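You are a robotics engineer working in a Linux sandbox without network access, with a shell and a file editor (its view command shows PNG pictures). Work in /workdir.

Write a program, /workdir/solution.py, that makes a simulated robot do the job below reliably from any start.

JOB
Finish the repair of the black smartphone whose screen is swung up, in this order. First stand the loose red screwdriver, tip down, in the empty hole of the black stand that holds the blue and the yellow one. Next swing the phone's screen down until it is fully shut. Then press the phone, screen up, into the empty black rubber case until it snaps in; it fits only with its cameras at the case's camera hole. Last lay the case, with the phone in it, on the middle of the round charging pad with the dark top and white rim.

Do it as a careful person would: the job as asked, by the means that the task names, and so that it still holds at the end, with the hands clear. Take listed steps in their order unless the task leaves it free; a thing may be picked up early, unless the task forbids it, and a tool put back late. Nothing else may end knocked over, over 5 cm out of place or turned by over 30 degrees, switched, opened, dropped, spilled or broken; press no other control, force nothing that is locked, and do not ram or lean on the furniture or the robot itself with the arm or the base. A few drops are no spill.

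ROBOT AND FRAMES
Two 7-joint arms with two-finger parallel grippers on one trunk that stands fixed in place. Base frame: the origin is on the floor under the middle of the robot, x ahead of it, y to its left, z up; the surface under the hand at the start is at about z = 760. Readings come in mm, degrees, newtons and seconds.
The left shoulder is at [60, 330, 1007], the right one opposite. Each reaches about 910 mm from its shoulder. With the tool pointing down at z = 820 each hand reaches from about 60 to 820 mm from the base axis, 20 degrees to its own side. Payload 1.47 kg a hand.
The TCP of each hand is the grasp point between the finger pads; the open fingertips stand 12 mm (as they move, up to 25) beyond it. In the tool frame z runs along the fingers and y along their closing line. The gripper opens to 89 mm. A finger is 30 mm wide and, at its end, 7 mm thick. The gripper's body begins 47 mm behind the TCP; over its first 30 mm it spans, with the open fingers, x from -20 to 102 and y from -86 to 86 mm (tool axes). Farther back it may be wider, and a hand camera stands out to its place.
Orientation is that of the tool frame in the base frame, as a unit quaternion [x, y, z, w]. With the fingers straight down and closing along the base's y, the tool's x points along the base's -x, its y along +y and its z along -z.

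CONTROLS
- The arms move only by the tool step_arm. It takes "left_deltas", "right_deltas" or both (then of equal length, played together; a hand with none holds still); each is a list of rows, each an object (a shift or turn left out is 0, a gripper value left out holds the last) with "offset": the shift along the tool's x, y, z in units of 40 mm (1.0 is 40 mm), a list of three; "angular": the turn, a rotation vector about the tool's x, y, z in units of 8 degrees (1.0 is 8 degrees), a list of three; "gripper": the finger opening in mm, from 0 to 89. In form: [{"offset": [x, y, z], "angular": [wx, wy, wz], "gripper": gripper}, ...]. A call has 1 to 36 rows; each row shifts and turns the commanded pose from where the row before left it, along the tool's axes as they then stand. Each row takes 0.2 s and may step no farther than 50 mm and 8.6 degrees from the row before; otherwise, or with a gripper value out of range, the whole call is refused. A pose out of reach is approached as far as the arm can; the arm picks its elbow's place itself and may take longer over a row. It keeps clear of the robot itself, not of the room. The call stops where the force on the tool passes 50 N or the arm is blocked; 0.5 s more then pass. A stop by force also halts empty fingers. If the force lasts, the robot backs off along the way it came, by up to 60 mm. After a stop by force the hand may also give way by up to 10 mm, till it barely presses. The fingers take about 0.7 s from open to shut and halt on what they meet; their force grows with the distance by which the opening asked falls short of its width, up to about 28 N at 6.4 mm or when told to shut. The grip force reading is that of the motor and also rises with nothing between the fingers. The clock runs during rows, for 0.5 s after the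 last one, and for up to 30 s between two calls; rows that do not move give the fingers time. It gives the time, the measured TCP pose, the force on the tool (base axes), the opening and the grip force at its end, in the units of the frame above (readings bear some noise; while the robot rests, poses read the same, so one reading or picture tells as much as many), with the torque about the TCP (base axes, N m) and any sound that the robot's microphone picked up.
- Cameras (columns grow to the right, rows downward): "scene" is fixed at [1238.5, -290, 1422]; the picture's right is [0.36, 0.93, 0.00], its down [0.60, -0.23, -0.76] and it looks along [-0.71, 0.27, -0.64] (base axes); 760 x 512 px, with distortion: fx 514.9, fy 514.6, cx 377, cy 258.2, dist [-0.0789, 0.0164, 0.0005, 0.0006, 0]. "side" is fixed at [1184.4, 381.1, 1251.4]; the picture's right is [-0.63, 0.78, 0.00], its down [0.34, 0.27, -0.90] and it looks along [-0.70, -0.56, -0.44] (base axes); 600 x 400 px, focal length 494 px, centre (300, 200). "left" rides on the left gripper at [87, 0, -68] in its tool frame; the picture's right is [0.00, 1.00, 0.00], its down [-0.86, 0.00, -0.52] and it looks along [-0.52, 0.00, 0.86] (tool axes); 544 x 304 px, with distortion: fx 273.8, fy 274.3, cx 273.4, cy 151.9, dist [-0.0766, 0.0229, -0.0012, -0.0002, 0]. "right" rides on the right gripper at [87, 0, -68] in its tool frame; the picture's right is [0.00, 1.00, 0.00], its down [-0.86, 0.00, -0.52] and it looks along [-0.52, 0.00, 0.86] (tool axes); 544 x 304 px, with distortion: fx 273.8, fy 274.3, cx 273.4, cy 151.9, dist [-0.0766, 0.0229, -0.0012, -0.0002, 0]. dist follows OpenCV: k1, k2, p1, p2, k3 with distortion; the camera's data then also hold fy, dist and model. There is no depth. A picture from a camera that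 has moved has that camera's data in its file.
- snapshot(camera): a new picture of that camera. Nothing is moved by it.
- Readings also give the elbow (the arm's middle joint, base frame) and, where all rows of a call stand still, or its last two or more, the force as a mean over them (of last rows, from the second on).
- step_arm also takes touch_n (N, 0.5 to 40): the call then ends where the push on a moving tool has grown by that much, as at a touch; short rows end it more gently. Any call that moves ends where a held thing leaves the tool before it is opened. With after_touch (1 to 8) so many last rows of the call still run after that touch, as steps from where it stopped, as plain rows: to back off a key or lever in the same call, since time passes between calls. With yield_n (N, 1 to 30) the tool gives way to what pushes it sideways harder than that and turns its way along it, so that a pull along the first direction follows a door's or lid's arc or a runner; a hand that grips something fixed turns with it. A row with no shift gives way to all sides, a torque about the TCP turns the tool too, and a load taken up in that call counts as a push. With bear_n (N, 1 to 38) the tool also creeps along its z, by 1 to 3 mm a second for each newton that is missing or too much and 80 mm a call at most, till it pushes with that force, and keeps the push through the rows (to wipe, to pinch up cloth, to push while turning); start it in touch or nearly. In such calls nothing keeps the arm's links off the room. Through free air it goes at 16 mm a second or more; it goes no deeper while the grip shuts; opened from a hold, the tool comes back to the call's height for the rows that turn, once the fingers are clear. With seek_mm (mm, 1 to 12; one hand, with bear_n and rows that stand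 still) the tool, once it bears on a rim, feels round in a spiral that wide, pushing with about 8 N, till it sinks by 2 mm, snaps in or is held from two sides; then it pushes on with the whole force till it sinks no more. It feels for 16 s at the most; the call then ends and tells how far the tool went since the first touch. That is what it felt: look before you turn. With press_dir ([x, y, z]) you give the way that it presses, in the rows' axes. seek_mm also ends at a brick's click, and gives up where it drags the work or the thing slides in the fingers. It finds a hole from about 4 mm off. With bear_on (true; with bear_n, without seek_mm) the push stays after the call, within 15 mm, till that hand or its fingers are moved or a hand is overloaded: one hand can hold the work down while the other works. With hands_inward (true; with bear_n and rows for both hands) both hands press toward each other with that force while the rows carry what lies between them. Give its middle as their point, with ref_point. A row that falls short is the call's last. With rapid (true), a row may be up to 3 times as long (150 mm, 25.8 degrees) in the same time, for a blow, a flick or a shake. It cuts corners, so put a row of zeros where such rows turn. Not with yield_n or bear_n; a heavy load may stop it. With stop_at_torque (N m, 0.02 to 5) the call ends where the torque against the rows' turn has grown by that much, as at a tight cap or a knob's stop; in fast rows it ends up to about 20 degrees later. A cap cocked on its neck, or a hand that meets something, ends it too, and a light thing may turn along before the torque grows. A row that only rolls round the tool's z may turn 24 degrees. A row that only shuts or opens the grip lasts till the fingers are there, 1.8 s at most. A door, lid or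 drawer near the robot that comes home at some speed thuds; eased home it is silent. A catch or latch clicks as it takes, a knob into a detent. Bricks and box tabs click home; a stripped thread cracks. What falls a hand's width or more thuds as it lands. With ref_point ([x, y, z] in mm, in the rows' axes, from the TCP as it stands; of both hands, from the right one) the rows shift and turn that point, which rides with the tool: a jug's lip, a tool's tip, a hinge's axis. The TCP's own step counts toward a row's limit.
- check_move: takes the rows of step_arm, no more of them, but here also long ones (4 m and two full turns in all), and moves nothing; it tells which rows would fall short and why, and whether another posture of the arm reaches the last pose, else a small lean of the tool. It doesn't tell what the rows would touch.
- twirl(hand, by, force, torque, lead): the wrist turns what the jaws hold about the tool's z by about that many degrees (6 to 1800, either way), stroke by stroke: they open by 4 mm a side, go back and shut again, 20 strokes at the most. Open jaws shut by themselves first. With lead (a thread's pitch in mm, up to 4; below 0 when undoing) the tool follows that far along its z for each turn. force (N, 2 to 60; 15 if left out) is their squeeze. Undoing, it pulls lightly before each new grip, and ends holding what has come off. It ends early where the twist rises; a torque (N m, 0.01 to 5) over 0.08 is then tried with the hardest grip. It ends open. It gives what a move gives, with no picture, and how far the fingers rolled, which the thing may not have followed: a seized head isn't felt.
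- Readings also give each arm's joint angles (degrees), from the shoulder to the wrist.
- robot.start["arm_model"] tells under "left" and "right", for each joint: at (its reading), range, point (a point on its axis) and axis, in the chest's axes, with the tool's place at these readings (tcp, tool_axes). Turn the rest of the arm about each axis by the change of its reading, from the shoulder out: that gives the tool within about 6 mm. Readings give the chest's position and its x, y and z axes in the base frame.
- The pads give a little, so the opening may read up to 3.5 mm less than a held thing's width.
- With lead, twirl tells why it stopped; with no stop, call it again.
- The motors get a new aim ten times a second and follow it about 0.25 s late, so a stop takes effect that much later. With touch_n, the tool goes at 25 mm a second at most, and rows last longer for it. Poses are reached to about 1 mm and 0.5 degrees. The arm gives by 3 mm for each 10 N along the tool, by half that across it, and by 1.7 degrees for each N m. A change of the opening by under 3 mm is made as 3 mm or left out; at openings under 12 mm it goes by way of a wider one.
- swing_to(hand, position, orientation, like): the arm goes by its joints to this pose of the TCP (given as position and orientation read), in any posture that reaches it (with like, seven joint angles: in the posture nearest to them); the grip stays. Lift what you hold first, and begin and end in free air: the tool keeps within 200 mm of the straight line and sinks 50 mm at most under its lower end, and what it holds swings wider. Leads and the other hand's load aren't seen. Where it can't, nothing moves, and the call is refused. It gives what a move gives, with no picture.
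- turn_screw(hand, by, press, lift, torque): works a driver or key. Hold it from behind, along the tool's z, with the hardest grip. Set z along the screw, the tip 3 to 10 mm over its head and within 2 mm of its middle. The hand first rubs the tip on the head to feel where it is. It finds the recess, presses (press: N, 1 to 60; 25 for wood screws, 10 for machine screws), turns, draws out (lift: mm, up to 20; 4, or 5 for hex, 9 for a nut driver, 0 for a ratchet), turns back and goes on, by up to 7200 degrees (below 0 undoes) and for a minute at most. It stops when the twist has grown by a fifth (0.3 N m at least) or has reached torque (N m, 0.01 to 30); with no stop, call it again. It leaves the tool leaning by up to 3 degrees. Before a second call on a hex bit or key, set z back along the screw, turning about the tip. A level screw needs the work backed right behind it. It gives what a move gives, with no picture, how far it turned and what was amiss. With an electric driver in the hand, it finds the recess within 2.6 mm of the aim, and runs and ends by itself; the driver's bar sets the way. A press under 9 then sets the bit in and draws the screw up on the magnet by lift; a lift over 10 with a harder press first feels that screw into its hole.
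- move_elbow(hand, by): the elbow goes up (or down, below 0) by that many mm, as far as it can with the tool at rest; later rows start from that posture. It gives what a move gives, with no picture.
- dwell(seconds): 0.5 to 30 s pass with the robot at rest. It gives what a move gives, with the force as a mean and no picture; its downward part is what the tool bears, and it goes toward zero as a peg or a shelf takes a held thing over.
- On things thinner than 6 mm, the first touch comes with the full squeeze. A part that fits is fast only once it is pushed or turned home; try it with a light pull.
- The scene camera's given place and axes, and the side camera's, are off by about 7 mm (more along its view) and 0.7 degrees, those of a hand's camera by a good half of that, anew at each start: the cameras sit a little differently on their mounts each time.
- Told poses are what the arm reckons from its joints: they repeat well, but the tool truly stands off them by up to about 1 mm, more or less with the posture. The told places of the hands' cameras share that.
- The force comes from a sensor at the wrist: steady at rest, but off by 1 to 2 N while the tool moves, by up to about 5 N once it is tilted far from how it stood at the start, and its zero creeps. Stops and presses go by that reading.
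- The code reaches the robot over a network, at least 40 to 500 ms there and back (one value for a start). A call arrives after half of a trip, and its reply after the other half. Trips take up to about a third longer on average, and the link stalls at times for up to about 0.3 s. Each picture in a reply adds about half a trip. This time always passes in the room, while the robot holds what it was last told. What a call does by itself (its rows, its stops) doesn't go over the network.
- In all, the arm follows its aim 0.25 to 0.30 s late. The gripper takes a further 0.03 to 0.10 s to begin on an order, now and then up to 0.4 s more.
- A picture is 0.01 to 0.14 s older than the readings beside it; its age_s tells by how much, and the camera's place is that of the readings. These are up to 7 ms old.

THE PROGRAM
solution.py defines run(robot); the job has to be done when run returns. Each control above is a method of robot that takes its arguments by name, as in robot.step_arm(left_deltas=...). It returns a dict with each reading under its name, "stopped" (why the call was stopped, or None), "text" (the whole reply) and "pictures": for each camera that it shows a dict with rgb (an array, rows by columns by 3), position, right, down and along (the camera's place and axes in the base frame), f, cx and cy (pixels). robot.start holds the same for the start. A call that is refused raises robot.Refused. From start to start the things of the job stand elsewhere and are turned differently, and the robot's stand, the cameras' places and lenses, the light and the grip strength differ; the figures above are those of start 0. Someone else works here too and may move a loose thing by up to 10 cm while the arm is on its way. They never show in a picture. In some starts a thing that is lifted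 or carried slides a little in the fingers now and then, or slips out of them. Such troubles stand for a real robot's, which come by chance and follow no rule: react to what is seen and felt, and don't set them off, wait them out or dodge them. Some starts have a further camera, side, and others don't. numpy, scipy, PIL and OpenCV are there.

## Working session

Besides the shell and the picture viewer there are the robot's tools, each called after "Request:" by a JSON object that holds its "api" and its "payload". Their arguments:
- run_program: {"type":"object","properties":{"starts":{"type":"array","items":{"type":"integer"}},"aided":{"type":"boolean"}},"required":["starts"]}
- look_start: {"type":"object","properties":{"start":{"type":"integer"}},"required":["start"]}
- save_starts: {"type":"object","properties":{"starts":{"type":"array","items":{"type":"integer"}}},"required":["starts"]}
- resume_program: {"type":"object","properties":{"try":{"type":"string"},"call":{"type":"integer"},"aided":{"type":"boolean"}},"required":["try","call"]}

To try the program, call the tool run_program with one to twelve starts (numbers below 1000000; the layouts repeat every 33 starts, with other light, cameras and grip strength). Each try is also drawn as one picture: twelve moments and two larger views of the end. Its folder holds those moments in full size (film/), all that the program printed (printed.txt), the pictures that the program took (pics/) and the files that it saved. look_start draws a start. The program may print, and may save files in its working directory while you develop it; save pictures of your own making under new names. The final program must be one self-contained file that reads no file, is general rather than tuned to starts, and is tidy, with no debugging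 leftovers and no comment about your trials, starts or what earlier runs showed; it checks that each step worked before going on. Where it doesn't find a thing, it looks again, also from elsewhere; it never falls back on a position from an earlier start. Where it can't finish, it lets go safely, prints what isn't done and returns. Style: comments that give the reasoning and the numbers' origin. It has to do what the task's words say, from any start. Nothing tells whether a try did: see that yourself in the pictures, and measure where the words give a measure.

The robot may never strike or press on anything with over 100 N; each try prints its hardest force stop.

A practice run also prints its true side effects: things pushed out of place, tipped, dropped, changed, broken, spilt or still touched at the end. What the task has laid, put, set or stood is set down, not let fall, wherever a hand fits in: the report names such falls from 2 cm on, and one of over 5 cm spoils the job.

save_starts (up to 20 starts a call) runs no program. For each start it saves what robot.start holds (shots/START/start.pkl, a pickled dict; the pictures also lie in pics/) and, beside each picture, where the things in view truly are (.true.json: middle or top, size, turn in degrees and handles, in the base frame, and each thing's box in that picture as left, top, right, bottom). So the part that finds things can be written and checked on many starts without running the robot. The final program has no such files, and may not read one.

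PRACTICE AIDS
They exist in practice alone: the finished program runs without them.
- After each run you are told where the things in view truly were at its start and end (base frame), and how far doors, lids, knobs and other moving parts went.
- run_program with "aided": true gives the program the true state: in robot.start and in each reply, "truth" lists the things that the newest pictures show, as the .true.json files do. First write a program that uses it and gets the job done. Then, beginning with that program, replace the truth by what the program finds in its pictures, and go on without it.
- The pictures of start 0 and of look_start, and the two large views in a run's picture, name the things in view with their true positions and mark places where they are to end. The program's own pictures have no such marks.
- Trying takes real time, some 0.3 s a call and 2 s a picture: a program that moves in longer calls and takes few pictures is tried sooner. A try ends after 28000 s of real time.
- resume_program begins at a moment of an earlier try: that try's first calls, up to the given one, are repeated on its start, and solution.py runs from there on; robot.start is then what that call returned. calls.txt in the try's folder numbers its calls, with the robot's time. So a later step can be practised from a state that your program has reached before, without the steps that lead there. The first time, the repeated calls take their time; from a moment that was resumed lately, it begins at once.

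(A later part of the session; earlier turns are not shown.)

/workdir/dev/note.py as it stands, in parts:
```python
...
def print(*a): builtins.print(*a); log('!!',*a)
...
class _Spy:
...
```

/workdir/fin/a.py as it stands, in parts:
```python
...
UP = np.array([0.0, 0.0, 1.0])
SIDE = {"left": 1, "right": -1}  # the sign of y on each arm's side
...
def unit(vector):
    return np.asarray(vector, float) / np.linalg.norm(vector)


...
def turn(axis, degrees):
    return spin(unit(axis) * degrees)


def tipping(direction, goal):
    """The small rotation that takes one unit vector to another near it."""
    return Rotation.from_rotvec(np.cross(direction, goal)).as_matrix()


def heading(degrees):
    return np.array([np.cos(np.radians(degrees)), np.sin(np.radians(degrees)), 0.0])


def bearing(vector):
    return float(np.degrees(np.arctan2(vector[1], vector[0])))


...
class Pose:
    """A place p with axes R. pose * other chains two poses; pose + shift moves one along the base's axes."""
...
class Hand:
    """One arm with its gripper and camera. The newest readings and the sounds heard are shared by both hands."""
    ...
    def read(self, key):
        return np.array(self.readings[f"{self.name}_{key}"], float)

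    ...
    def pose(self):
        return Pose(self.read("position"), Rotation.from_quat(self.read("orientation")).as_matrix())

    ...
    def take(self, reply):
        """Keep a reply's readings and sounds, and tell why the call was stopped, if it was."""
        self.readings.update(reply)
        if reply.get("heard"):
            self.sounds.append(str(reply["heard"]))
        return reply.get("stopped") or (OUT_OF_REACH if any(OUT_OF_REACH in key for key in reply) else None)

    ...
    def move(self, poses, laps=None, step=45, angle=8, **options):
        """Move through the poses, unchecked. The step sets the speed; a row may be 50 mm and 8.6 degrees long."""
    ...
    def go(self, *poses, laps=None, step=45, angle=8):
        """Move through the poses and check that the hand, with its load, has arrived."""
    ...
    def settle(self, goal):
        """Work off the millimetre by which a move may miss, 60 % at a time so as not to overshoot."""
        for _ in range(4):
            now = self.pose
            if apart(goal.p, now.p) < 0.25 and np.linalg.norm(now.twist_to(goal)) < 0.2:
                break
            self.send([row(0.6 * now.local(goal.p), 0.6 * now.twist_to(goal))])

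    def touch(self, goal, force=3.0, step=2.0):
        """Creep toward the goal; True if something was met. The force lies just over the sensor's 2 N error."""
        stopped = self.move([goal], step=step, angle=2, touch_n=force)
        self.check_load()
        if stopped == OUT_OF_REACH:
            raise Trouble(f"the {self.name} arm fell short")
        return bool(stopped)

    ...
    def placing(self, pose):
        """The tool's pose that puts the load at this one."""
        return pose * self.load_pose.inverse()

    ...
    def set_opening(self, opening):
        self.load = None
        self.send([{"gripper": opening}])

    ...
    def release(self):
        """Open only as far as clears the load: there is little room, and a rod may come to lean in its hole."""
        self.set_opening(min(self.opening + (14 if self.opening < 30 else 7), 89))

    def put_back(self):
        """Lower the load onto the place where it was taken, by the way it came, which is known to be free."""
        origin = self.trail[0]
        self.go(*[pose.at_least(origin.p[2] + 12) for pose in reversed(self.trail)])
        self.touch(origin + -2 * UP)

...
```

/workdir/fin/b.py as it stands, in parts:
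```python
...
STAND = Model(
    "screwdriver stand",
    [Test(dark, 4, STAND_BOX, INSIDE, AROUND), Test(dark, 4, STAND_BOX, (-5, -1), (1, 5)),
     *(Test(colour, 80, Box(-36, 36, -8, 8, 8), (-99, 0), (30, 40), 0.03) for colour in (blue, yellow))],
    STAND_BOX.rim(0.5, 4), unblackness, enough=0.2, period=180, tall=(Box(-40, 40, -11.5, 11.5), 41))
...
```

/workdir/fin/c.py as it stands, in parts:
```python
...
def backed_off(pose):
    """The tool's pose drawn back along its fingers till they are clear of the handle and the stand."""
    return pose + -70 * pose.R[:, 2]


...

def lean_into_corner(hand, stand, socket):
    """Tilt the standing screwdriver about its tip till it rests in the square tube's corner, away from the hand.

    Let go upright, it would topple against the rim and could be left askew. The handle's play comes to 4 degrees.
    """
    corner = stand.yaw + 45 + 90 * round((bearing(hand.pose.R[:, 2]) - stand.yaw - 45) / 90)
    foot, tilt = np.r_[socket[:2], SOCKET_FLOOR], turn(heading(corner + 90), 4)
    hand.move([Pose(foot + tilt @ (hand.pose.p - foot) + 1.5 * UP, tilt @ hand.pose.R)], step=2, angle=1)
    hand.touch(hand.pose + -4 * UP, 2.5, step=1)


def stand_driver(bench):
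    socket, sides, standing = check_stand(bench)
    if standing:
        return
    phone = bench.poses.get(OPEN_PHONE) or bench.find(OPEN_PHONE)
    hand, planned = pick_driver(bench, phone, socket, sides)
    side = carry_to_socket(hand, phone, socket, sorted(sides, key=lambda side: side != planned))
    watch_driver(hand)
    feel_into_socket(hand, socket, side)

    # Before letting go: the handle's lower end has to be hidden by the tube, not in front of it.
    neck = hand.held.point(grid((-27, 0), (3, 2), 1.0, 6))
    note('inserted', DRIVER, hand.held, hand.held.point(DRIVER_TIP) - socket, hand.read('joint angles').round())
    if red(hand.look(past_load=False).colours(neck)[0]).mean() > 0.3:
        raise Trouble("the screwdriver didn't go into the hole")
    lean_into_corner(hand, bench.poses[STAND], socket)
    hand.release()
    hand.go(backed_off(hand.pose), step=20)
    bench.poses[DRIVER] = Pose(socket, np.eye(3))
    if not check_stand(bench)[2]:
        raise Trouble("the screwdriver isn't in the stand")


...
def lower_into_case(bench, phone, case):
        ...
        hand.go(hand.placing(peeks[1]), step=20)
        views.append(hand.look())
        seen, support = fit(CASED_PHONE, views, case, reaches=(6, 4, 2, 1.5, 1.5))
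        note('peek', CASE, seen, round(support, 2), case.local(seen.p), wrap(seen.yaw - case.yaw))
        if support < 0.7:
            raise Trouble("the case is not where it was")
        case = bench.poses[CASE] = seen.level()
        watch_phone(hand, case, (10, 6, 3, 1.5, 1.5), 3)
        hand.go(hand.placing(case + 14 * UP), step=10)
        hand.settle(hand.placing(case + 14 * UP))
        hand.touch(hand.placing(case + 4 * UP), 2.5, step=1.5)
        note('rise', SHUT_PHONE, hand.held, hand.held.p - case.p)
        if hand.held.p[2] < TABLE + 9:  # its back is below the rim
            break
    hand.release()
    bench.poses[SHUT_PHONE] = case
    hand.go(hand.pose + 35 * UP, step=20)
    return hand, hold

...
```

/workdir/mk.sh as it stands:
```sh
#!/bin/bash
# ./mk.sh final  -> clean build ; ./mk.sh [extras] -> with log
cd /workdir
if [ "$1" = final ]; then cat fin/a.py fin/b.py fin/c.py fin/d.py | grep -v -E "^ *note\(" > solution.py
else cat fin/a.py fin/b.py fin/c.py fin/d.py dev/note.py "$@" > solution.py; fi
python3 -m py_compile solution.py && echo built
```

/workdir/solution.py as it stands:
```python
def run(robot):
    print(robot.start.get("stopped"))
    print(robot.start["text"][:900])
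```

```bash
cd /workdir && python3 - <<'EOF'
import re
s=open('fin/c.py').read()
old='''        hand.go(hand.placing(case + 14 * UP), step=10)
        hand.settle(hand.placing(case + 14 * UP))
'''
new='''        # The way down is felt: should the phone slip out, the fingers would come down on top of it.
        hand.go(hand.placing(case + 30 * UP), step=10)
        hand.touch(hand.placing(case + 14 * UP), step=4)
        hand.settle(hand.placing(case + 14 * UP))
'''
assert old in s
open('fin/c.py','w').write(s.replace(old,new))
s=open('fin/a.py').read()
old='origin.p[2] + 12) for pose'
assert old in s
open('fin/a.py','w').write(s.replace(old,'origin.p[2] + 20) for pose'))
EOF
cat > dev/x_rel2.py <<'EOF'
def run(robot):
    robot=_Spy(robot)
    name=max(SIDE,key=lambda n:-robot.start[n+'_grip_width'])
    h=Hand.__new__(Hand); h.robot=robot; h.name=name; h.readings=dict(robot.start); h.sounds=[]; h.shoulder=np.array([60,330*SIDE[name],1007.]); h.load=None; h.trail=[]
    def show(tag):
        h.take(robot.snapshot(camera=name)); t=_T['red precision screwdriver']; builtins.print(tag,t['centre'],t.get('tilt'),t['yaw'],h.pose.p,h.opening,h.read('force'))
    show('start')
    for more in STAGES:
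        h.set_opening(h.opening+more); show('open')
    h.go(backed_off(h.pose),step=20); show('away')
STAGES=(5,3,6)
EOF
./mk.sh dev/x_rel2.py
```

```text
built
```

Request:
{"api": "resume_program", "payload": {"try": "067_start204", "call": 86, "aided": true}}

```text
start 204: the program ran to its end; ended at 209 s after 9 calls; force stops 0; side effects: none; picture: runs/070_start204/film.png
truly, at the start (base frame, mm): red precision screwdriver middle [643.0, 205.0, 766.0], turned -135.0 degrees; front driver stand hole top [475.0, -178.0, 764.0], turned -135.0 degrees; phone screen middle [600.0, 52.0, 804.0], turned to 95.0 degrees (shut 0.0, open 115.0); black phone case middle [414.0, 7.0, 765.0], turned -132.0 degrees; charging pad top [753.0, -414.0, 770.0], turned 126.0 degrees; blue precision screwdriver middle [498.0, -198.0, 819.0], turned -135.0 degrees; yellow precision screwdriver middle [518.0, -218.0, 819.0], turned -135.0 degrees; black driver stand middle [495.0, -198.0, 781.0], turned -135.0 degrees; black phone battery middle [570.0, 87.0, 763.0], turned -143.0 degrees; grey loudspeaker middle [579.0, -155.0, 763.0], turned -135.0 degrees; case side button middle [462.0, 2.0, 765.0], slid to -0.0 (shut 0.0, open 1.0); black speaker module middle [560.0, -87.0, 772.0], turned 163.0 degrees; clear zip bag middle [600.0, -163.0, 765.0], its own corners [[552.0, -109.0, 774.0], [529.0, -179.0, 768.0], [647.0, -217.0, 761.0], [670.0, -147.0, 762.0]], 100% lying open; black smartphone middle [577.0, 82.0, 763.0], turned -143.0 degrees; red phone battery middle [557.0, -84.0, 768.0], turned -139.0 degrees; opened phone middle [564.0, -92.0, 767.0], turned -139.0 degrees
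truly, at the end (base frame, mm): red precision screwdriver middle [475.0, -185.0, 817.0], turned -8.0 degrees; front driver stand hole top [475.0, -179.0, 764.0], turned -134.0 degrees; phone screen middle [600.0, 52.0, 804.0], turned to 95.0 degrees (shut 0.0, open 115.0); black phone case middle [414.0, 7.0, 765.0], turned -132.0 degrees; charging pad top [753.0, -414.0, 770.0], turned 126.0 degrees; blue precision screwdriver middle [498.0, -198.0, 819.0], turned -134.0 degrees; yellow precision screwdriver middle [518.0, -218.0, 819.0], turned -134.0 degrees; black speaker module middle [560.0, -87.0, 772.0], turned 163.0 degrees; red phone battery middle [557.0, -84.0, 768.0], turned -139.0 degrees; black driver stand middle [495.0, -198.0, 781.0], turned -134.0 degrees; opened phone middle [564.0, -92.0, 767.0], turned -139.0 degrees; flat screen pouch middle [564.0, -91.0, 762.0], turned -134.0 degrees; grey loudspeaker middle [579.0, -155.0, 763.0], turned -135.0 degrees; clear zip bag middle [600.0, -163.0, 765.0], its own corners [[552.0, -109.0, 774.0], [529.0, -179.0, 768.0], [647.0, -217.0, 761.0], [670.0, -147.0, 762.0]], 100% lying open; black sub board middle [614.0, -133.0, 762.0], turned -135.0 degrees; black charging port board middle [629.0, -115.0, 762.0], turned -135.0 degrees
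truly, parts that move: phone screen turns from 0 (shut) to 115 (open) degrees: 95 at the start, 95 to 95 on the way, 95 at the end; case side button slides from 0 (shut) to 1 (open) mm: -0 at the start, -0 to -0 on the way, -0 at the end; battery connector turns from 0 (shut) to 45 (open) degrees: 0 at the start, 0 to 0 on the way, 0 at the end; screen connector turns from 0 (shut) to 45 (open) degrees: 0 at the start, 0 to 0 on the way, 0 at the end; right mouse button slides from 0 (shut) to 1 (open) mm: -0 at the start, -0 to -0 on the way, -0 at the end; left mouse button slides from 0 (shut) to 1 (open) mm: -0 at the start, -0 to -0 on the way, -0 at the end
start [475.0, -181.0, 819.0] 4 -9.0 [ 474.9 -159.4  848.4] 9.7 [ 0.  -0.4  0.5]
open [475.0, -185.0, 817.0] 15 -8.0 [ 474.9 -159.4  848.4] 14.8 [-0.1 -0.1  0.2]
open [475.0, -185.0, 817.0] 15 -8.0 [ 474.9 -159.4  848.4] 17.7 [-0.1  0.   0.3]
open [475.0, -185.0, 817.0] 15 -8.0 [ 474.9 -159.4  848.4] 23.6 [-0.1 -0.2  0.2]
away [475.0, -185.0, 817.0] 15 -8.0 [ 475.1 -100.7  888. ] 23.6 [-0.1 -0.1  0. ]
```

Request:
{"api": "resume_program", "payload": {"try": "067_start205", "call": 63, "aided": true}}

```text
start 205: the program ran to its end; ended at 188 s after 9 calls; force stops 0; side effects: none; picture: runs/071_start205/film.png
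truly, at the start (base frame, mm): red precision screwdriver middle [608.0, 170.0, 766.0], turned -135.0 degrees; front driver stand hole top [440.0, -213.0, 764.0], turned -135.0 degrees; phone screen middle [565.0, 17.0, 804.0], turned to 95.0 degrees (shut 0.0, open 115.0); black phone case middle [367.0, -104.0, 765.0], turned 135.0 degrees; charging pad top [641.0, -253.0, 770.0], turned -148.0 degrees; blue precision screwdriver middle [463.0, -233.0, 819.0], turned -135.0 degrees; yellow precision screwdriver middle [483.0, -253.0, 819.0], turned -135.0 degrees; black driver stand middle [460.0, -233.0, 781.0], turned -135.0 degrees; wireless charging pad cord middle [577.0, -313.0, 784.0]; grey loudspeaker middle [544.0, -191.0, 763.0], turned -135.0 degrees; clear zip bag middle [564.0, -198.0, 765.0], its own corners [[517.0, -145.0, 774.0], [494.0, -215.0, 768.0], [611.0, -252.0, 761.0], [634.0, -182.0, 762.0]], 100% lying open; black speaker module middle [525.0, -122.0, 772.0], turned 163.0 degrees; opened phone middle [528.0, -127.0, 767.0], turned -139.0 degrees; red phone battery middle [521.0, -119.0, 768.0], turned -139.0 degrees; case side button middle [359.0, -151.0, 765.0], slid to -0.0 (shut 0.0, open 1.0); flat screen pouch middle [529.0, -126.0, 762.0], turned -134.0 degrees
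truly, at the end (base frame, mm): red precision screwdriver middle [446.0, -213.0, 817.0], turned 72.0 degrees; front driver stand hole top [440.0, -213.0, 764.0], turned -135.0 degrees; phone screen middle [565.0, 17.0, 804.0], turned to 95.0 degrees (shut 0.0, open 115.0); black phone case middle [367.0, -104.0, 765.0], turned 135.0 degrees; charging pad top [641.0, -253.0, 770.0], turned -148.0 degrees; blue precision screwdriver middle [463.0, -233.0, 819.0], turned -135.0 degrees; case side button middle [359.0, -151.0, 765.0], slid to -0.0 (shut 0.0, open 1.0); yellow precision screwdriver middle [483.0, -253.0, 819.0], turned -135.0 degrees; black driver stand middle [460.0, -233.0, 781.0], turned -135.0 degrees; black speaker module middle [525.0, -122.0, 772.0], turned 163.0 degrees; red phone battery middle [521.0, -119.0, 768.0], turned -139.0 degrees; opened phone middle [528.0, -127.0, 767.0], turned -139.0 degrees; flat screen pouch middle [529.0, -126.0, 762.0], turned -134.0 degrees; grey loudspeaker middle [544.0, -191.0, 763.0], turned -135.0 degrees; clear zip bag middle [564.0, -198.0, 765.0], its own corners [[517.0, -145.0, 774.0], [494.0, -215.0, 768.0], [611.0, -252.0, 761.0], [634.0, -182.0, 762.0]], 100% lying open; black sub board middle [579.0, -169.0, 762.0], turned -135.0 degrees
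truly, parts that move: phone screen turns from 0 (shut) to 115 (open) degrees: 95 at the start, 95 to 95 on the way, 95 at the end; case side button slides from 0 (shut) to 1 (open) mm: -0 at the start, -0 to -0 on the way, -0 at the end; screen connector turns from 0 (shut) to 45 (open) degrees: 0 at the start, 0 to 0 on the way, 0 at the end; battery connector turns from 0 (shut) to 45 (open) degrees: 0 at the start, 0 to 0 on the way, 0 at the end; right mouse button slides from 0 (shut) to 1 (open) mm: -0 at the start, -0 to -0 on the way, -0 at the end; left mouse button slides from 0 (shut) to 1 (open) mm: -0 at the start, -0 to -0 on the way, -0 at the end; mouse wheel turns from 0 (shut) to 360 (open) degrees: -0 at the start, -0 to -0 on the way, -0 at the end
start [444.0, -214.0, 819.0] 8 69.0 [ 423.1 -205.6  848.6] 9.5 [0.2 0.7 0.6]
open [446.0, -213.0, 817.0] 15 72.0 [ 423.2 -205.5  848.6] 14.3 [0.2 0.9 0.4]
open [446.0, -213.0, 817.0] 15 72.0 [ 423.2 -205.6  848.7] 17.6 [0.1 0.8 0.6]
open [446.0, -213.0, 817.0] 15 72.0 [ 423.1 -205.6  848.6] 23.5 [0.2 0.9 0.6]
away [446.0, -213.0, 817.0] 15 72.0 [ 368.4 -184.4  887. ] 23.5 [0.4 0.4 0.5]
```

```bash
cd /workdir && cat > dev/x_rel2.py <<'EOF'
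def run(robot):
    robot=_Spy(robot)
    name=max(SIDE,key=lambda n:-robot.start[n+'_grip_width'])
    h=Hand.__new__(Hand); h.robot=robot; h.name=name; h.readings=dict(robot.start); h.sounds=[]; h.shoulder=np.array([60,330*SIDE[name],1007.]); h.load=None; h.trail=[]
    def show(tag):
        h.take(robot.snapshot(camera=name)); t=_T['red precision screwdriver']; builtins.print(tag,t['centre'],t.get('tilt'),t['yaw'],h.pose.p,h.opening,h.read('force'))
    show('start')
    h.move([h.pose+-1.5*UP]); show('down')
    h.release(); show('open')
    h.go(backed_off(h.pose),step=20); show('away')
EOF
./mk.sh dev/x_rel2.py
```

```text
built
```

Request:
{"api": "resume_program", "payload": {"try": "067_start204", "call": 86, "aided": true}}

```text
start 204: the program ran to its end; ended at 207 s after 7 calls; force stops 0; side effects: none; picture: runs/072_start204/film.png
truly, at the start (base frame, mm): red precision screwdriver middle [643.0, 205.0, 766.0], turned -135.0 degrees; front driver stand hole top [475.0, -178.0, 764.0], turned -135.0 degrees; phone screen middle [600.0, 52.0, 804.0], turned to 95.0 degrees (shut 0.0, open 115.0); black phone case middle [414.0, 7.0, 765.0], turned -132.0 degrees; charging pad top [753.0, -414.0, 770.0], turned 126.0 degrees; blue precision screwdriver middle [498.0, -198.0, 819.0], turned -135.0 degrees; yellow precision screwdriver middle [518.0, -218.0, 819.0], turned -135.0 degrees; black driver stand middle [495.0, -198.0, 781.0], turned -135.0 degrees; black phone battery middle [570.0, 87.0, 763.0], turned -143.0 degrees; grey loudspeaker middle [579.0, -155.0, 763.0], turned -135.0 degrees; case side button middle [462.0, 2.0, 765.0], slid to -0.0 (shut 0.0, open 1.0); black speaker module middle [560.0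, -87.0, 772.0], turned 163.0 degrees; clear zip bag middle [600.0, -163.0, 765.0], its own corners [[552.0, -109.0, 774.0], [529.0, -179.0, 768.0], [647.0, -217.0, 761.0], [670.0, -147.0, 762.0]], 100% lying open; black smartphone middle [577.0, 82.0, 763.0], turned -143.0 degrees; red phone battery middle [557.0, -84.0, 768.0], turned -139.0 degrees; opened phone middle [564.0, -92.0, 767.0], turned -139.0 degrees
truly, at the end (base frame, mm): red precision screwdriver middle [475.0, -185.0, 817.0], turned -8.0 degrees; front driver stand hole top [475.0, -179.0, 764.0], turned -134.0 degrees; phone screen middle [600.0, 52.0, 804.0], turned to 95.0 degrees (shut 0.0, open 115.0); black phone case middle [414.0, 7.0, 765.0], turned -132.0 degrees; charging pad top [753.0, -414.0, 770.0], turned 126.0 degrees; blue precision screwdriver middle [498.0, -198.0, 819.0], turned -134.0 degrees; yellow precision screwdriver middle [518.0, -218.0, 819.0], turned -134.0 degrees; black speaker module middle [560.0, -87.0, 772.0], turned 163.0 degrees; red phone battery middle [557.0, -84.0, 768.0], turned -139.0 degrees; black driver stand middle [495.0, -198.0, 781.0], turned -134.0 degrees; opened phone middle [564.0, -92.0, 767.0], turned -139.0 degrees; flat screen pouch middle [564.0, -91.0, 762.0], turned -134.0 degrees; grey loudspeaker middle [579.0, -155.0, 763.0], turned -135.0 degrees; clear zip bag middle [600.0, -163.0, 765.0], its own corners [[552.0, -109.0, 774.0], [529.0, -179.0, 768.0], [647.0, -217.0, 761.0], [670.0, -147.0, 762.0]], 100% lying open; black sub board middle [614.0, -133.0, 762.0], turned -135.0 degrees; black charging port board middle [629.0, -115.0, 762.0], turned -135.0 degrees
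truly, parts that move: phone screen turns from 0 (shut) to 115 (open) degrees: 95 at the start, 95 to 95 on the way, 95 at the end; case side button slides from 0 (shut) to 1 (open) mm: -0 at the start, -0 to -0 on the way, -0 at the end
start [475.0, -181.0, 819.0] 4 -9.0 [ 475.  -159.3  848.6] 9.7 [ 0.  -0.4  0.5]
down [475.0, -181.0, 819.0] 4 -9.0 [ 475.  -159.3  848.6] 9.7 [-0.4  0.2  2.7]
open [475.0, -185.0, 817.0] 15 -8.0 [ 474.9 -159.3  847.4] 23.6 [-0.2 -0.2  0.3]
away [475.0, -185.0, 817.0] 15 -8.0 [ 475.2 -102.2  886.3] 23.6 [-0.2 -0.2  0.2]
```

Request:
{"api": "resume_program", "payload": {"try": "067_start205", "call": 63, "aided": true}}

```text
start 205: the program ran to its end; ended at 185 s after 7 calls; force stops 0; side effects: none; picture: runs/073_start205/film.png
truly, at the start (base frame, mm): red precision screwdriver middle [608.0, 170.0, 766.0], turned -135.0 degrees; front driver stand hole top [440.0, -213.0, 764.0], turned -135.0 degrees; phone screen middle [565.0, 17.0, 804.0], turned to 95.0 degrees (shut 0.0, open 115.0); black phone case middle [367.0, -104.0, 765.0], turned 135.0 degrees; charging pad top [641.0, -253.0, 770.0], turned -148.0 degrees; blue precision screwdriver middle [463.0, -233.0, 819.0], turned -135.0 degrees; yellow precision screwdriver middle [483.0, -253.0, 819.0], turned -135.0 degrees; black driver stand middle [460.0, -233.0, 781.0], turned -135.0 degrees; wireless charging pad cord middle [577.0, -313.0, 784.0]; grey loudspeaker middle [544.0, -191.0, 763.0], turned -135.0 degrees; clear zip bag middle [564.0, -198.0, 765.0], its own corners [[517.0, -145.0, 774.0], [494.0, -215.0, 768.0], [611.0, -252.0, 761.0], [634.0, -182.0, 762.0]], 100% lying open; black speaker module middle [525.0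, -122.0, 772.0], turned 163.0 degrees; opened phone middle [528.0, -127.0, 767.0], turned -139.0 degrees; red phone battery middle [521.0, -119.0, 768.0], turned -139.0 degrees; case side button middle [359.0, -151.0, 765.0], slid to -0.0 (shut 0.0, open 1.0); flat screen pouch middle [529.0, -126.0, 762.0], turned -134.0 degrees
truly, at the end (base frame, mm): red precision screwdriver middle [446.0, -213.0, 817.0], turned 72.0 degrees; front driver stand hole top [440.0, -213.0, 764.0], turned -135.0 degrees; phone screen middle [565.0, 17.0, 804.0], turned to 95.0 degrees (shut 0.0, open 115.0); black phone case middle [367.0, -104.0, 765.0], turned 135.0 degrees; charging pad top [641.0, -253.0, 770.0], turned -148.0 degrees; blue precision screwdriver middle [463.0, -233.0, 819.0], turned -135.0 degrees; case side button middle [359.0, -151.0, 765.0], slid to -0.0 (shut 0.0, open 1.0); yellow precision screwdriver middle [483.0, -253.0, 819.0], turned -135.0 degrees; black driver stand middle [460.0, -233.0, 781.0], turned -135.0 degrees; black speaker module middle [525.0, -122.0, 772.0], turned 163.0 degrees; red phone battery middle [521.0, -119.0, 768.0], turned -139.0 degrees; opened phone middle [528.0, -127.0, 767.0], turned -139.0 degrees; flat screen pouch middle [529.0, -126.0, 762.0], turned -134.0 degrees; grey loudspeaker middle [544.0, -191.0, 763.0], turned -135.0 degrees; clear zip bag middle [564.0, -198.0, 765.0], its own corners [[517.0, -145.0, 774.0], [494.0, -215.0, 768.0], [611.0, -252.0, 761.0], [634.0, -182.0, 762.0]], 100% lying open; black sub board middle [579.0, -169.0, 762.0], turned -135.0 degrees
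truly, parts that move: phone screen turns from 0 (shut) to 115 (open) degrees: 95 at the start, 95 to 95 on the way, 95 at the end; case side button slides from 0 (shut) to 1 (open) mm: -0 at the start, -0 to -0 on the way, -0 at the end
start [444.0, -214.0, 819.0] 8 69.0 [ 423.4 -205.5  848.6] 9.5 [0.2 0.7 0.6]
down [444.0, -215.0, 819.0] 8 69.0 [ 423.6 -205.5  848.6] 9.5 [0.  0.8 2.8]
open [446.0, -213.0, 817.0] 15 72.0 [ 423.  -206.1  847.2] 23.5 [0.7 0.7 0.3]
away [446.0, -213.0, 817.0] 15 72.0 [ 368.7 -184.   885.4] 23.5 [0.3 0.5 0.8]
```

```bash
cd /workdir && cat > dev/x_rel3.py <<'EOF'
def run(robot):
    robot=_Spy(robot)
    name=max(SIDE,key=lambda n:-robot.start[n+'_grip_width'])
    h=Hand.__new__(Hand); h.robot=robot; h.name=name; h.readings=dict(robot.start); h.sounds=[]; h.shoulder=np.array([60,330*SIDE[name],1007.]); h.load=None; h.trail=[]
    def state():
        h.take(robot.snapshot(camera=name)); t=_T['red precision screwdriver']; hole=np.array(_T['front driver stand hole'].get('top') or _T['front driver stand hole']['centre'],float)
        c=np.array(t['centre'],float); return c,t.get('tilt') or 0,hole
    c,tilt,hole=state()
    R0=h.pose.R; f=unit(R0[:,2]*[1,1,0]); sy=_T['black driver stand']['yaw']
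    corner=sy+45+90*round((bearing(f)-sy-45)/90); d=heading(corner)
    R0=turn(heading(corner+90),-4)@R0
    def hand_for(tip,axis,depth):
        R=tipping(UP,axis)@R0
        return Pose(tip+80*axis-R@[-10+depth*0.5,0,20-depth],R)
    h.release()
    for lean,tipoff,depth in TRIALS:
        c,tilt,hole=state()
        dd=unit((c-hole)*[1,1,0]+1e-3); axis=unit(UP+dd*np.tan(np.radians(tilt))); tip=c-55*axis; tip[2]=764
        g=hand_for(tip,axis,depth); h.set_opening(30); h.move([g],step=5,angle=3); h.settle(g); h.set_opening(0)
        w=h.opening
        axis=unit(UP+d*np.tan(np.radians(lean))); g2=hand_for(np.r_[hole[:2],764]+tipoff*d,axis,depth)
        h.move([h.pose+2*UP,g2+2*UP],step=2,angle=1.5); h.settle(g2+2*UP); h.touch(g2+-3*UP,2.5,step=1)
        c1,t1,hole=state(); F=h.read('force')
        h.release(); c2,t2,_=state()
        builtins.print('lean',lean,'tip',tipoff,'depth',depth,'w',w,'| before',c1-hole,t1,F,'| after',c2-hole,t2)
TRIALS=[(4,0,0),(1,1,0),(-4,0,0),(4,0,8),(1,1,8),(-4,0,8),(0,0,8),(0,0,0),(-2,-0.5,0),(4,0,0),(-4,0,0),(4,0,8)]
EOF
./mk.sh dev/x_rel3.py
```

```text
built
```

Request:
{"api": "resume_program", "payload": {"try": "067_start204", "call": 86, "aided": true}}

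```text
start 204: the program ran to its end; ended at 401 s after 199 calls; force stops 0; side effects: none; picture: runs/074_start204/film.png
truly, at the start (base frame, mm): red precision screwdriver middle [643.0, 205.0, 766.0], turned -135.0 degrees; front driver stand hole top [475.0, -178.0, 764.0], turned -135.0 degrees; phone screen middle [600.0, 52.0, 804.0], turned to 95.0 degrees (shut 0.0, open 115.0); black phone case middle [414.0, 7.0, 765.0], turned -132.0 degrees; charging pad top [753.0, -414.0, 770.0], turned 126.0 degrees; blue precision screwdriver middle [498.0, -198.0, 819.0], turned -135.0 degrees; yellow precision screwdriver middle [518.0, -218.0, 819.0], turned -135.0 degrees; black driver stand middle [495.0, -198.0, 781.0], turned -135.0 degrees; black phone battery middle [570.0, 87.0, 763.0], turned -143.0 degrees; grey loudspeaker middle [579.0, -155.0, 763.0], turned -135.0 degrees; case side button middle [462.0, 2.0, 765.0], slid to -0.0 (shut 0.0, open 1.0); black speaker module middle [560.0, -87.0, 772.0], turned 163.0 degrees; clear zip bag middle [600.0, -163.0, 765.0], its own corners [[552.0, -109.0, 774.0], [529.0, -179.0, 768.0], [647.0, -217.0, 761.0], [670.0, -147.0, 762.0]], 100% lying open; black smartphone middle [577.0, 82.0, 763.0], turned -143.0 degrees; red phone battery middle [557.0, -84.0, 768.0], turned -139.0 degrees; opened phone middle [564.0, -92.0, 767.0], turned -139.0 degrees
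truly, at the end (base frame, mm): red precision screwdriver middle [474.0, -184.0, 819.0], turned -15.0 degrees; front driver stand hole top [474.0, -180.0, 764.0], turned -133.0 degrees; phone screen middle [600.0, 52.0, 804.0], turned to 95.0 degrees (shut 0.0, open 115.0); black phone case middle [414.0, 7.0, 765.0], turned -132.0 degrees; charging pad top [753.0, -414.0, 770.0], turned 126.0 degrees; blue precision screwdriver middle [500.0, -200.0, 818.0], turned -123.0 degrees; yellow precision screwdriver middle [518.0, -218.0, 819.0], turned -133.0 degrees; black driver stand middle [494.0, -199.0, 781.0], turned -133.0 degrees; grey loudspeaker middle [579.0, -155.0, 763.0], turned -135.0 degrees; black speaker module middle [560.0, -87.0, 772.0], turned 163.0 degrees; red phone battery middle [557.0, -84.0, 768.0], turned -139.0 degrees; opened phone middle [564.0, -92.0, 767.0], turned -139.0 degrees; flat screen pouch middle [564.0, -91.0, 762.0], turned -134.0 degrees; clear zip bag middle [600.0, -163.0, 765.0], its own corners [[552.0, -109.0, 774.0], [529.0, -179.0, 768.0], [647.0, -217.0, 761.0], [670.0, -147.0, 762.0]], 100% lying open; black sub board middle [614.0, -133.0, 762.0], turned -135.0 degrees; grey earpiece flex middle [632.0, -150.0, 762.0], turned -135.0 degrees
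truly, parts that move: phone screen turns from 0 (shut) to 115 (open) degrees: 95 at the start, 95 to 95 on the way, 95 at the end; case side button slides from 0 (shut) to 1 (open) mm: -0 at the start, -0 to -0 on the way, -0 at the end
lean 4 tip 0 depth 0 w 10.1 | before [ 1. -3. 55.] 4 [-0.2 -0.1  0.7] | after [-1. -6. 54.] 12
lean 1 tip 1 depth 0 w 10.1 | before [ 0. -1. 55.] 1 [ 0.  -0.2  0.7] | after [ 0. -3. 55.] 3
lean -4 tip 0 depth 0 w 10.1 | before [ 0.  2. 55.] 4 [ 0.2 -0.3  0.9] | after [ 1.  3. 55.] 5
lean 4 tip 0 depth 8 w 10.4 | before [-1. -1. 55.] 4 [ 0.3 -0.3  0.5] | after [ 2. -4. 54.] 11
lean 1 tip 1 depth 8 w 10.4 | before [ 1. -1. 55.] 1 [ 0.2 -0.2  1.9] | after [ 0.  4. 55.] 3
lean -4 tip 0 depth 8 w 10.4 | before [ 0.  3. 55.] 5 [ 0.2 -0.7  0.9] | after [ 0.  4. 55.] 6
lean 0 tip 0 depth 8 w 10.4 | before [ 0.  0. 55.] 0 [-0.1 -0.2  0.5] | after [ 2.  1. 55.] 2
lean 0 tip 0 depth 0 w 10.1 | before [ 0.  0. 55.] 1 [-0.1 -0.2  0.9] | after [ 0.  4. 55.] 6
lean -2 tip -0.5 depth 0 w 10.1 | before [ 0.  2. 55.] 2 [ 0.  -0.4  0.7] | after [ 0.  3. 55.] 3
lean 4 tip 0 depth 0 w 10.1 | before [ 1. -2. 55.] 4 [-0.2 -0.5  0.6] | after [ 0. -4. 55.] 5
lean -4 tip 0 depth 0 w 10.1 | before [-1.  3. 55.] 4 [-0.3 -0.1  0.9] | after [ 0.  6. 54.] 14
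lean 4 tip 0 depth 8 w 10.4 | before [ 0. -3. 55.] 4 [-0.1 -0.3  0.8] | after [ 0. -4. 55.] 6
```

```bash
cd /workdir && grep -h -E "PROBE (over|before|leaned|rel)|peck|watch red" runs/067_start20[0345]/log.txt | cut -c1-190
python3 - <<'EOF'
s=open('/workdir/dev/x_rel3.py').read()
s=s[:s.index('TRIALS=[')]
s=s.replace("builtins.print('lean',lean,'tip',tipoff,'depth',depth,'w',w,'| before',c1-hole,t1,F,'| after',c2-hole,t2)","OUT.setdefault((lean,tipoff,depth),[]).append('%d>%d'%(t1,t2))")
s=s.replace("np.r_[hole[:2],764]+tipoff*d","np.r_[hole[:2],764]+tipoff*d+np.r_[RNG.normal(0,0.4,2),0]")
s+='''    for k,v in OUT.items(): builtins.print(k,' '.join(v))
OUT={}; RNG=np.random.default_rng(1)
TRIALS=[(0,0,0),(2,0,0),(-2,0,0),(4,0,0),(4,-1.5,0)]*10
'''
open('/workdir/dev/x_rel4.py','w').write(s)
EOF
./mk.sh dev/x_rel4.py
```

```text
t129 #51 PROBE over [476.0, -179.0, 875.0] tilt 0 in tool [11.9 -0.3 34.2] planned [11.6 -1.6 33.7] w 9.7 9.7 [-0.4  0.   0. ]
t129 #52 watch red screwdriver [ 476.2 -184.8  872.1] yaw 165.5 ERR [ 0.3  0.2 -2.9] -99.5 tilt 0/90 0.84 [-3.4  1.7 -0. ]
t134 #55 peck red screwdriver [ 475.1 -183.3  839.6] yaw -171.4 ERR [ 0.2  0.7 -2.4] -76.4 tilt 0/90 [0. 0.]
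t139 #59 PROBE before [474.0, -178.0, 819.0] tilt 1 in tool [12.4 -1.  33.9] planned [14.5 -0.1 35.4] w 9.7 9.7 [ 0.  -0.1  0.8]
t143 #62 PROBE leaned [475.0, -182.0, 819.0] tilt 4 in tool [11.9 -0.3 34.6] planned [14.5 -0.1 35.4] w 9.7 9.7 [-0.4 -0.1  0.4]
t144 #64 PROBE released [475.0, -182.0, 819.0] tilt 4 in tool [11.8 -0.2 34.6] planned [14.5 -0.1 35.4] w 23.5 9.7 [-0.5  0.1  0. ]
t150 #52 PROBE released [672.0, 79.0, 782.0] tilt 91 in tool [-46.2 -27.5  25.5] planned [11.8  0.5 34.1] w 14.0 9.5 [ 0.3 -0.2  0.4]
t237 #79 PROBE released [574.0, 203.0, 766.0] tilt 90 in tool [-11.7  -0.4  21. ] planned [12.  -0.1 19.9] w 24.0 10.5 [0.  0.1 0.2]
t362 #119 PROBE released [591.0, 187.0, 766.0] tilt 90 in tool [11.7 -0.9 19. ] planned [12.  -0.1 19.6] w 24.8 10.5 [0.6 0.2 0.7]
t419 #143 PROBE over [406.0, -177.0, 880.0] tilt 1 in tool [ 8.2  0.8 30.9] planned [10.7 -0.6 33.6] w 10.0 10.0 [ 0.6 -0.4  0.5]
t419 #144 watch red screwdriver [ 404.9 -184.1  877. ] yaw 41.5 ERR [-1.1 -1.1 -3. ] 45.5 tilt 1/90 1.0 [ 0.5  0.3 -0. ]
t426 #147 peck red screwdriver [ 404.7 -183.6  838.6] yaw 25.7 ERR [-1.3 -0.6 -3.4] 28.7 tilt 1/90 [0. 0.]
t432 #151 PROBE before [406.0, -178.0, 819.0] tilt 1 in tool [ 7.8  0.6 31.2] planned [10.2 -0.3 33.3] w 10.0 10.0 [ 0.9 -0.7  1.1]
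t438 #154 PROBE leaned [406.0, -181.0, 819.0] tilt 5 in tool [ 7.8  1.1 30.9] planned [10.2 -0.3 33.3] w 10.0 10.0 [ 0.8 -0.4  1. ]
t440 #156 PROBE released [404.0, -184.0, 818.0] tilt 13 in tool [ 7.  -0.9 33.9] planned [10.2 -0.3 33.3] w 23.5 10.0 [ 0.8 -0.5  0.7]
t125 #47 PROBE released [641.0, 209.0, 766.0] tilt 90 in tool [-13.1  -0.9  64.4] planned [12.7  0.3 34.4] w 14.1 10.1 [0.2 0.1 0.2]
t186 #75 PROBE over [475.0, -176.0, 874.0] tilt 0 in tool [12.4  0.3 34. ] planned [11.1 -0.9 33.8] w 9.7 9.7 [ 0.2  0.  -0.1]
t186 #76 watch red screwdriver [ 474.7 -182.4  871.3] yaw 147.9 ERR [-0.3 -0.4 -2.7] -113.1 tilt 0/90 0.83 [-3.9  1.  -0. ]
t191 #79 peck red screwdriver [ 475.  -183.6  839.7] yaw -160.3 ERR [ 0.   0.4 -2.3] -61.3 tilt 0/90 [0. 0.]
t197 #83 PROBE before [475.0, -178.0, 819.0] tilt 1 in tool [12.3 -0.  34.5] planned [14.5 -0.  35.8] w 9.7 9.7 [-0.1 -0.2  0.7]
t202 #86 PROBE leaned [475.0, -181.0, 819.0] tilt 4 in tool [12.2  0.4 34.5] planned [14.5 -0.  35.8] w 9.7 9.7 [ 0.1 -0.4  0.6]
t203 #88 PROBE released [475.0, -185.0, 817.0] tilt 15 in tool [11.5  0.5 38.9] planned [14.5 -0.  35.8] w 23.6 9.7 [-0.2 -0.2  0.3]
t157 #52 PROBE over [440.0, -215.0, 873.0] tilt 2 in tool [12.8 -0.2 35.7] planned [11.2  0.5 33.4] w 9.5 9.5 [0.6 0.8 0. ]
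t157 #53 watch red screwdriver [ 444.7 -216.   874.1] yaw -89.9 ERR [-0.9  1.   1.2] -69.9 tilt 2/90 0.82 [-1.3  0.1  0. ]
t164 #56 peck red screwdriver [ 444.5 -215.4  840.6] yaw -58.1 ERR [-1.2  1.6  1.6] -38.1 tilt 2/90 [0. 0.]
t170 #60 PROBE before [440.0, -215.0, 819.0] tilt 2 in tool [12.9 -0.3 35.1] planned [12.4  0.4 34.1] w 9.5 9.5 [0.4 0.8 1. ]
t176 #63 PROBE leaned [444.0, -214.0, 819.0] tilt 8 in tool [12.5  0.1 34.8] planned [12.4  0.4 34.1] w 9.5 9.5 [0.4 0.7 0.9]
t178 #65 PROBE released [446.0, -213.0, 817.0] tilt 15 in tool [13.4  1.6 37.2] planned [12.4  0.4 34.1] w 23.5 9.5 [0.1 0.8 0.6]
built
```

Request:
{"api": "resume_program", "payload": {"try": "067_start204", "call": 86, "aided": true}}

```text
start 204: the program ran to its end; ended at 1009 s after 825 calls; force stops 0; side effects: none; picture: runs/075_start204/film.png
truly, at the start (base frame, mm): red precision screwdriver middle [643.0, 205.0, 766.0], turned -135.0 degrees; front driver stand hole top [475.0, -178.0, 764.0], turned -135.0 degrees; phone screen middle [600.0, 52.0, 804.0], turned to 95.0 degrees (shut 0.0, open 115.0); black phone case middle [414.0, 7.0, 765.0], turned -132.0 degrees; charging pad top [753.0, -414.0, 770.0], turned 126.0 degrees; blue precision screwdriver middle [498.0, -198.0, 819.0], turned -135.0 degrees; yellow precision screwdriver middle [518.0, -218.0, 819.0], turned -135.0 degrees; black driver stand middle [495.0, -198.0, 781.0], turned -135.0 degrees; black phone battery middle [570.0, 87.0, 763.0], turned -143.0 degrees; grey loudspeaker middle [579.0, -155.0, 763.0], turned -135.0 degrees; case side button middle [462.0, 2.0, 765.0], slid to -0.0 (shut 0.0, open 1.0); black speaker module middle [560.0, -87.0, 772.0], turned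 163.0 degrees; clear zip bag middle [600.0, -163.0, 765.0], its own corners [[552.0, -109.0, 774.0], [529.0, -179.0, 768.0], [647.0, -217.0, 761.0], [670.0, -147.0, 762.0]], 100% lying open; black smartphone middle [577.0, 82.0, 763.0], turned -143.0 degrees; red phone battery middle [557.0, -84.0, 768.0], turned -139.0 degrees; opened phone middle [564.0, -92.0, 767.0], turned -139.0 degrees
truly, at the end (base frame, mm): red precision screwdriver middle [470.0, -187.0, 819.0], turned 7.0 degrees; front driver stand hole top [470.0, -184.0, 764.0], turned -128.0 degrees; phone screen middle [600.0, 52.0, 804.0], turned to 95.0 degrees (shut 0.0, open 115.0); black phone case middle [414.0, 7.0, 765.0], turned -132.0 degrees; charging pad top [753.0, -414.0, 770.0], turned 126.0 degrees; blue precision screwdriver middle [497.0, -202.0, 818.0], turned -126.0 degrees; yellow precision screwdriver middle [514.0, -225.0, 817.0], turned -128.0 degrees; black driver stand middle [492.0, -201.0, 781.0], turned -128.0 degrees; grey loudspeaker middle [579.0, -155.0, 763.0], turned -135.0 degrees; black speaker module middle [560.0, -87.0, 772.0], turned 163.0 degrees; red phone battery middle [557.0, -84.0, 768.0], turned -139.0 degrees; opened phone middle [564.0, -92.0, 767.0], turned -139.0 degrees; flat screen pouch middle [564.0, -91.0, 762.0], turned -134.0 degrees; clear zip bag middle [600.0, -163.0, 765.0], its own corners [[552.0, -109.0, 774.0], [529.0, -179.0, 768.0], [647.0, -217.0, 761.0], [670.0, -147.0, 762.0]], 100% lying open; black sub board middle [614.0, -133.0, 762.0], turned -135.0 degrees; grey earpiece flex middle [632.0, -150.0, 762.0], turned -135.0 degrees
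truly, parts that move: phone screen turns from 0 (shut) to 115 (open) degrees: 95 at the start, 95 to 95 on the way, 95 at the end; case side button slides from 0 (shut) to 1 (open) mm: -0 at the start, -0 to -0 on the way, -0 at the end
(0, 0, 0) 1>4 0>3 1>3 0>5 1>8 1>1 0>6 1>4 1>6 1>7
(2, 0, 0) 1>4 3>4 2>3 2>4 2>2 3>11 4>5 1>3 2>2 2>3
(-2, 0, 0) 2>4 2>4 2>13 3>6 1>2 3>6 2>4 2>3 2>4 1>4
(4, 0, 0) 4>5 5>5 7>15 6>6 5>5 6>7 5>5 4>4 4>5 4>4
(4, -1.5, 0) 4>4 4>15 4>15 5>12 5>5 4>6 5>7 5>15 4>15 4>5
```

```bash
cd /workdir && python3 - <<'EOF'
s=open('fin/c.py').read()
a=s.index('def lean_into_corner'); b=s.index('def stand_driver')
s=s[:a]+s[b:]
s=s.replace("    lean_into_corner(hand, bench.poses[STAND], socket)\n","")
open('fin/c.py','w').write(s)
EOF
grep -n lean_into fin/*.py; ./mk.sh; ls runs/066_start209/film; cat runs/066_start209/printed.txt | head -5; sed -n 44,54p runs/066_start209/calls.txt
```

```text
built
00_0s.png
01_25s.png
02_55s.png
03_109s.png
04_153s.png
05_215s.png
06_285s.png
07_374s.png
08_470s.png
09_594s.png
10_753s.png
11_893s.png
Trying to stand the red screwdriver in its hole: the red screwdriver slipped out of the fingers.
Trying to stand the red screwdriver in its hole: the red screwdriver is nowhere to be seen.
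Trying to stand the red screwdriver in its hole: the red screwdriver is nowhere to be seen.
Trying to stand the red screwdriver in its hole: the red screwdriver is nowhere to be seen.
Trying to stand the red screwdriver in its hole: the red screwdriver is nowhere to be seen.
44 137.1 s step_arm
45 138.9 s step_arm
46 139.4 s check_move
47 139.8 s check_move
48 144.7 s step_arm
49 145.1 s check_move
50 151.6 s step_arm
51 153.0 s step_arm
52 154.6 s step_arm
53 158.0 s swing_to
54 161.5 s swing_to
```

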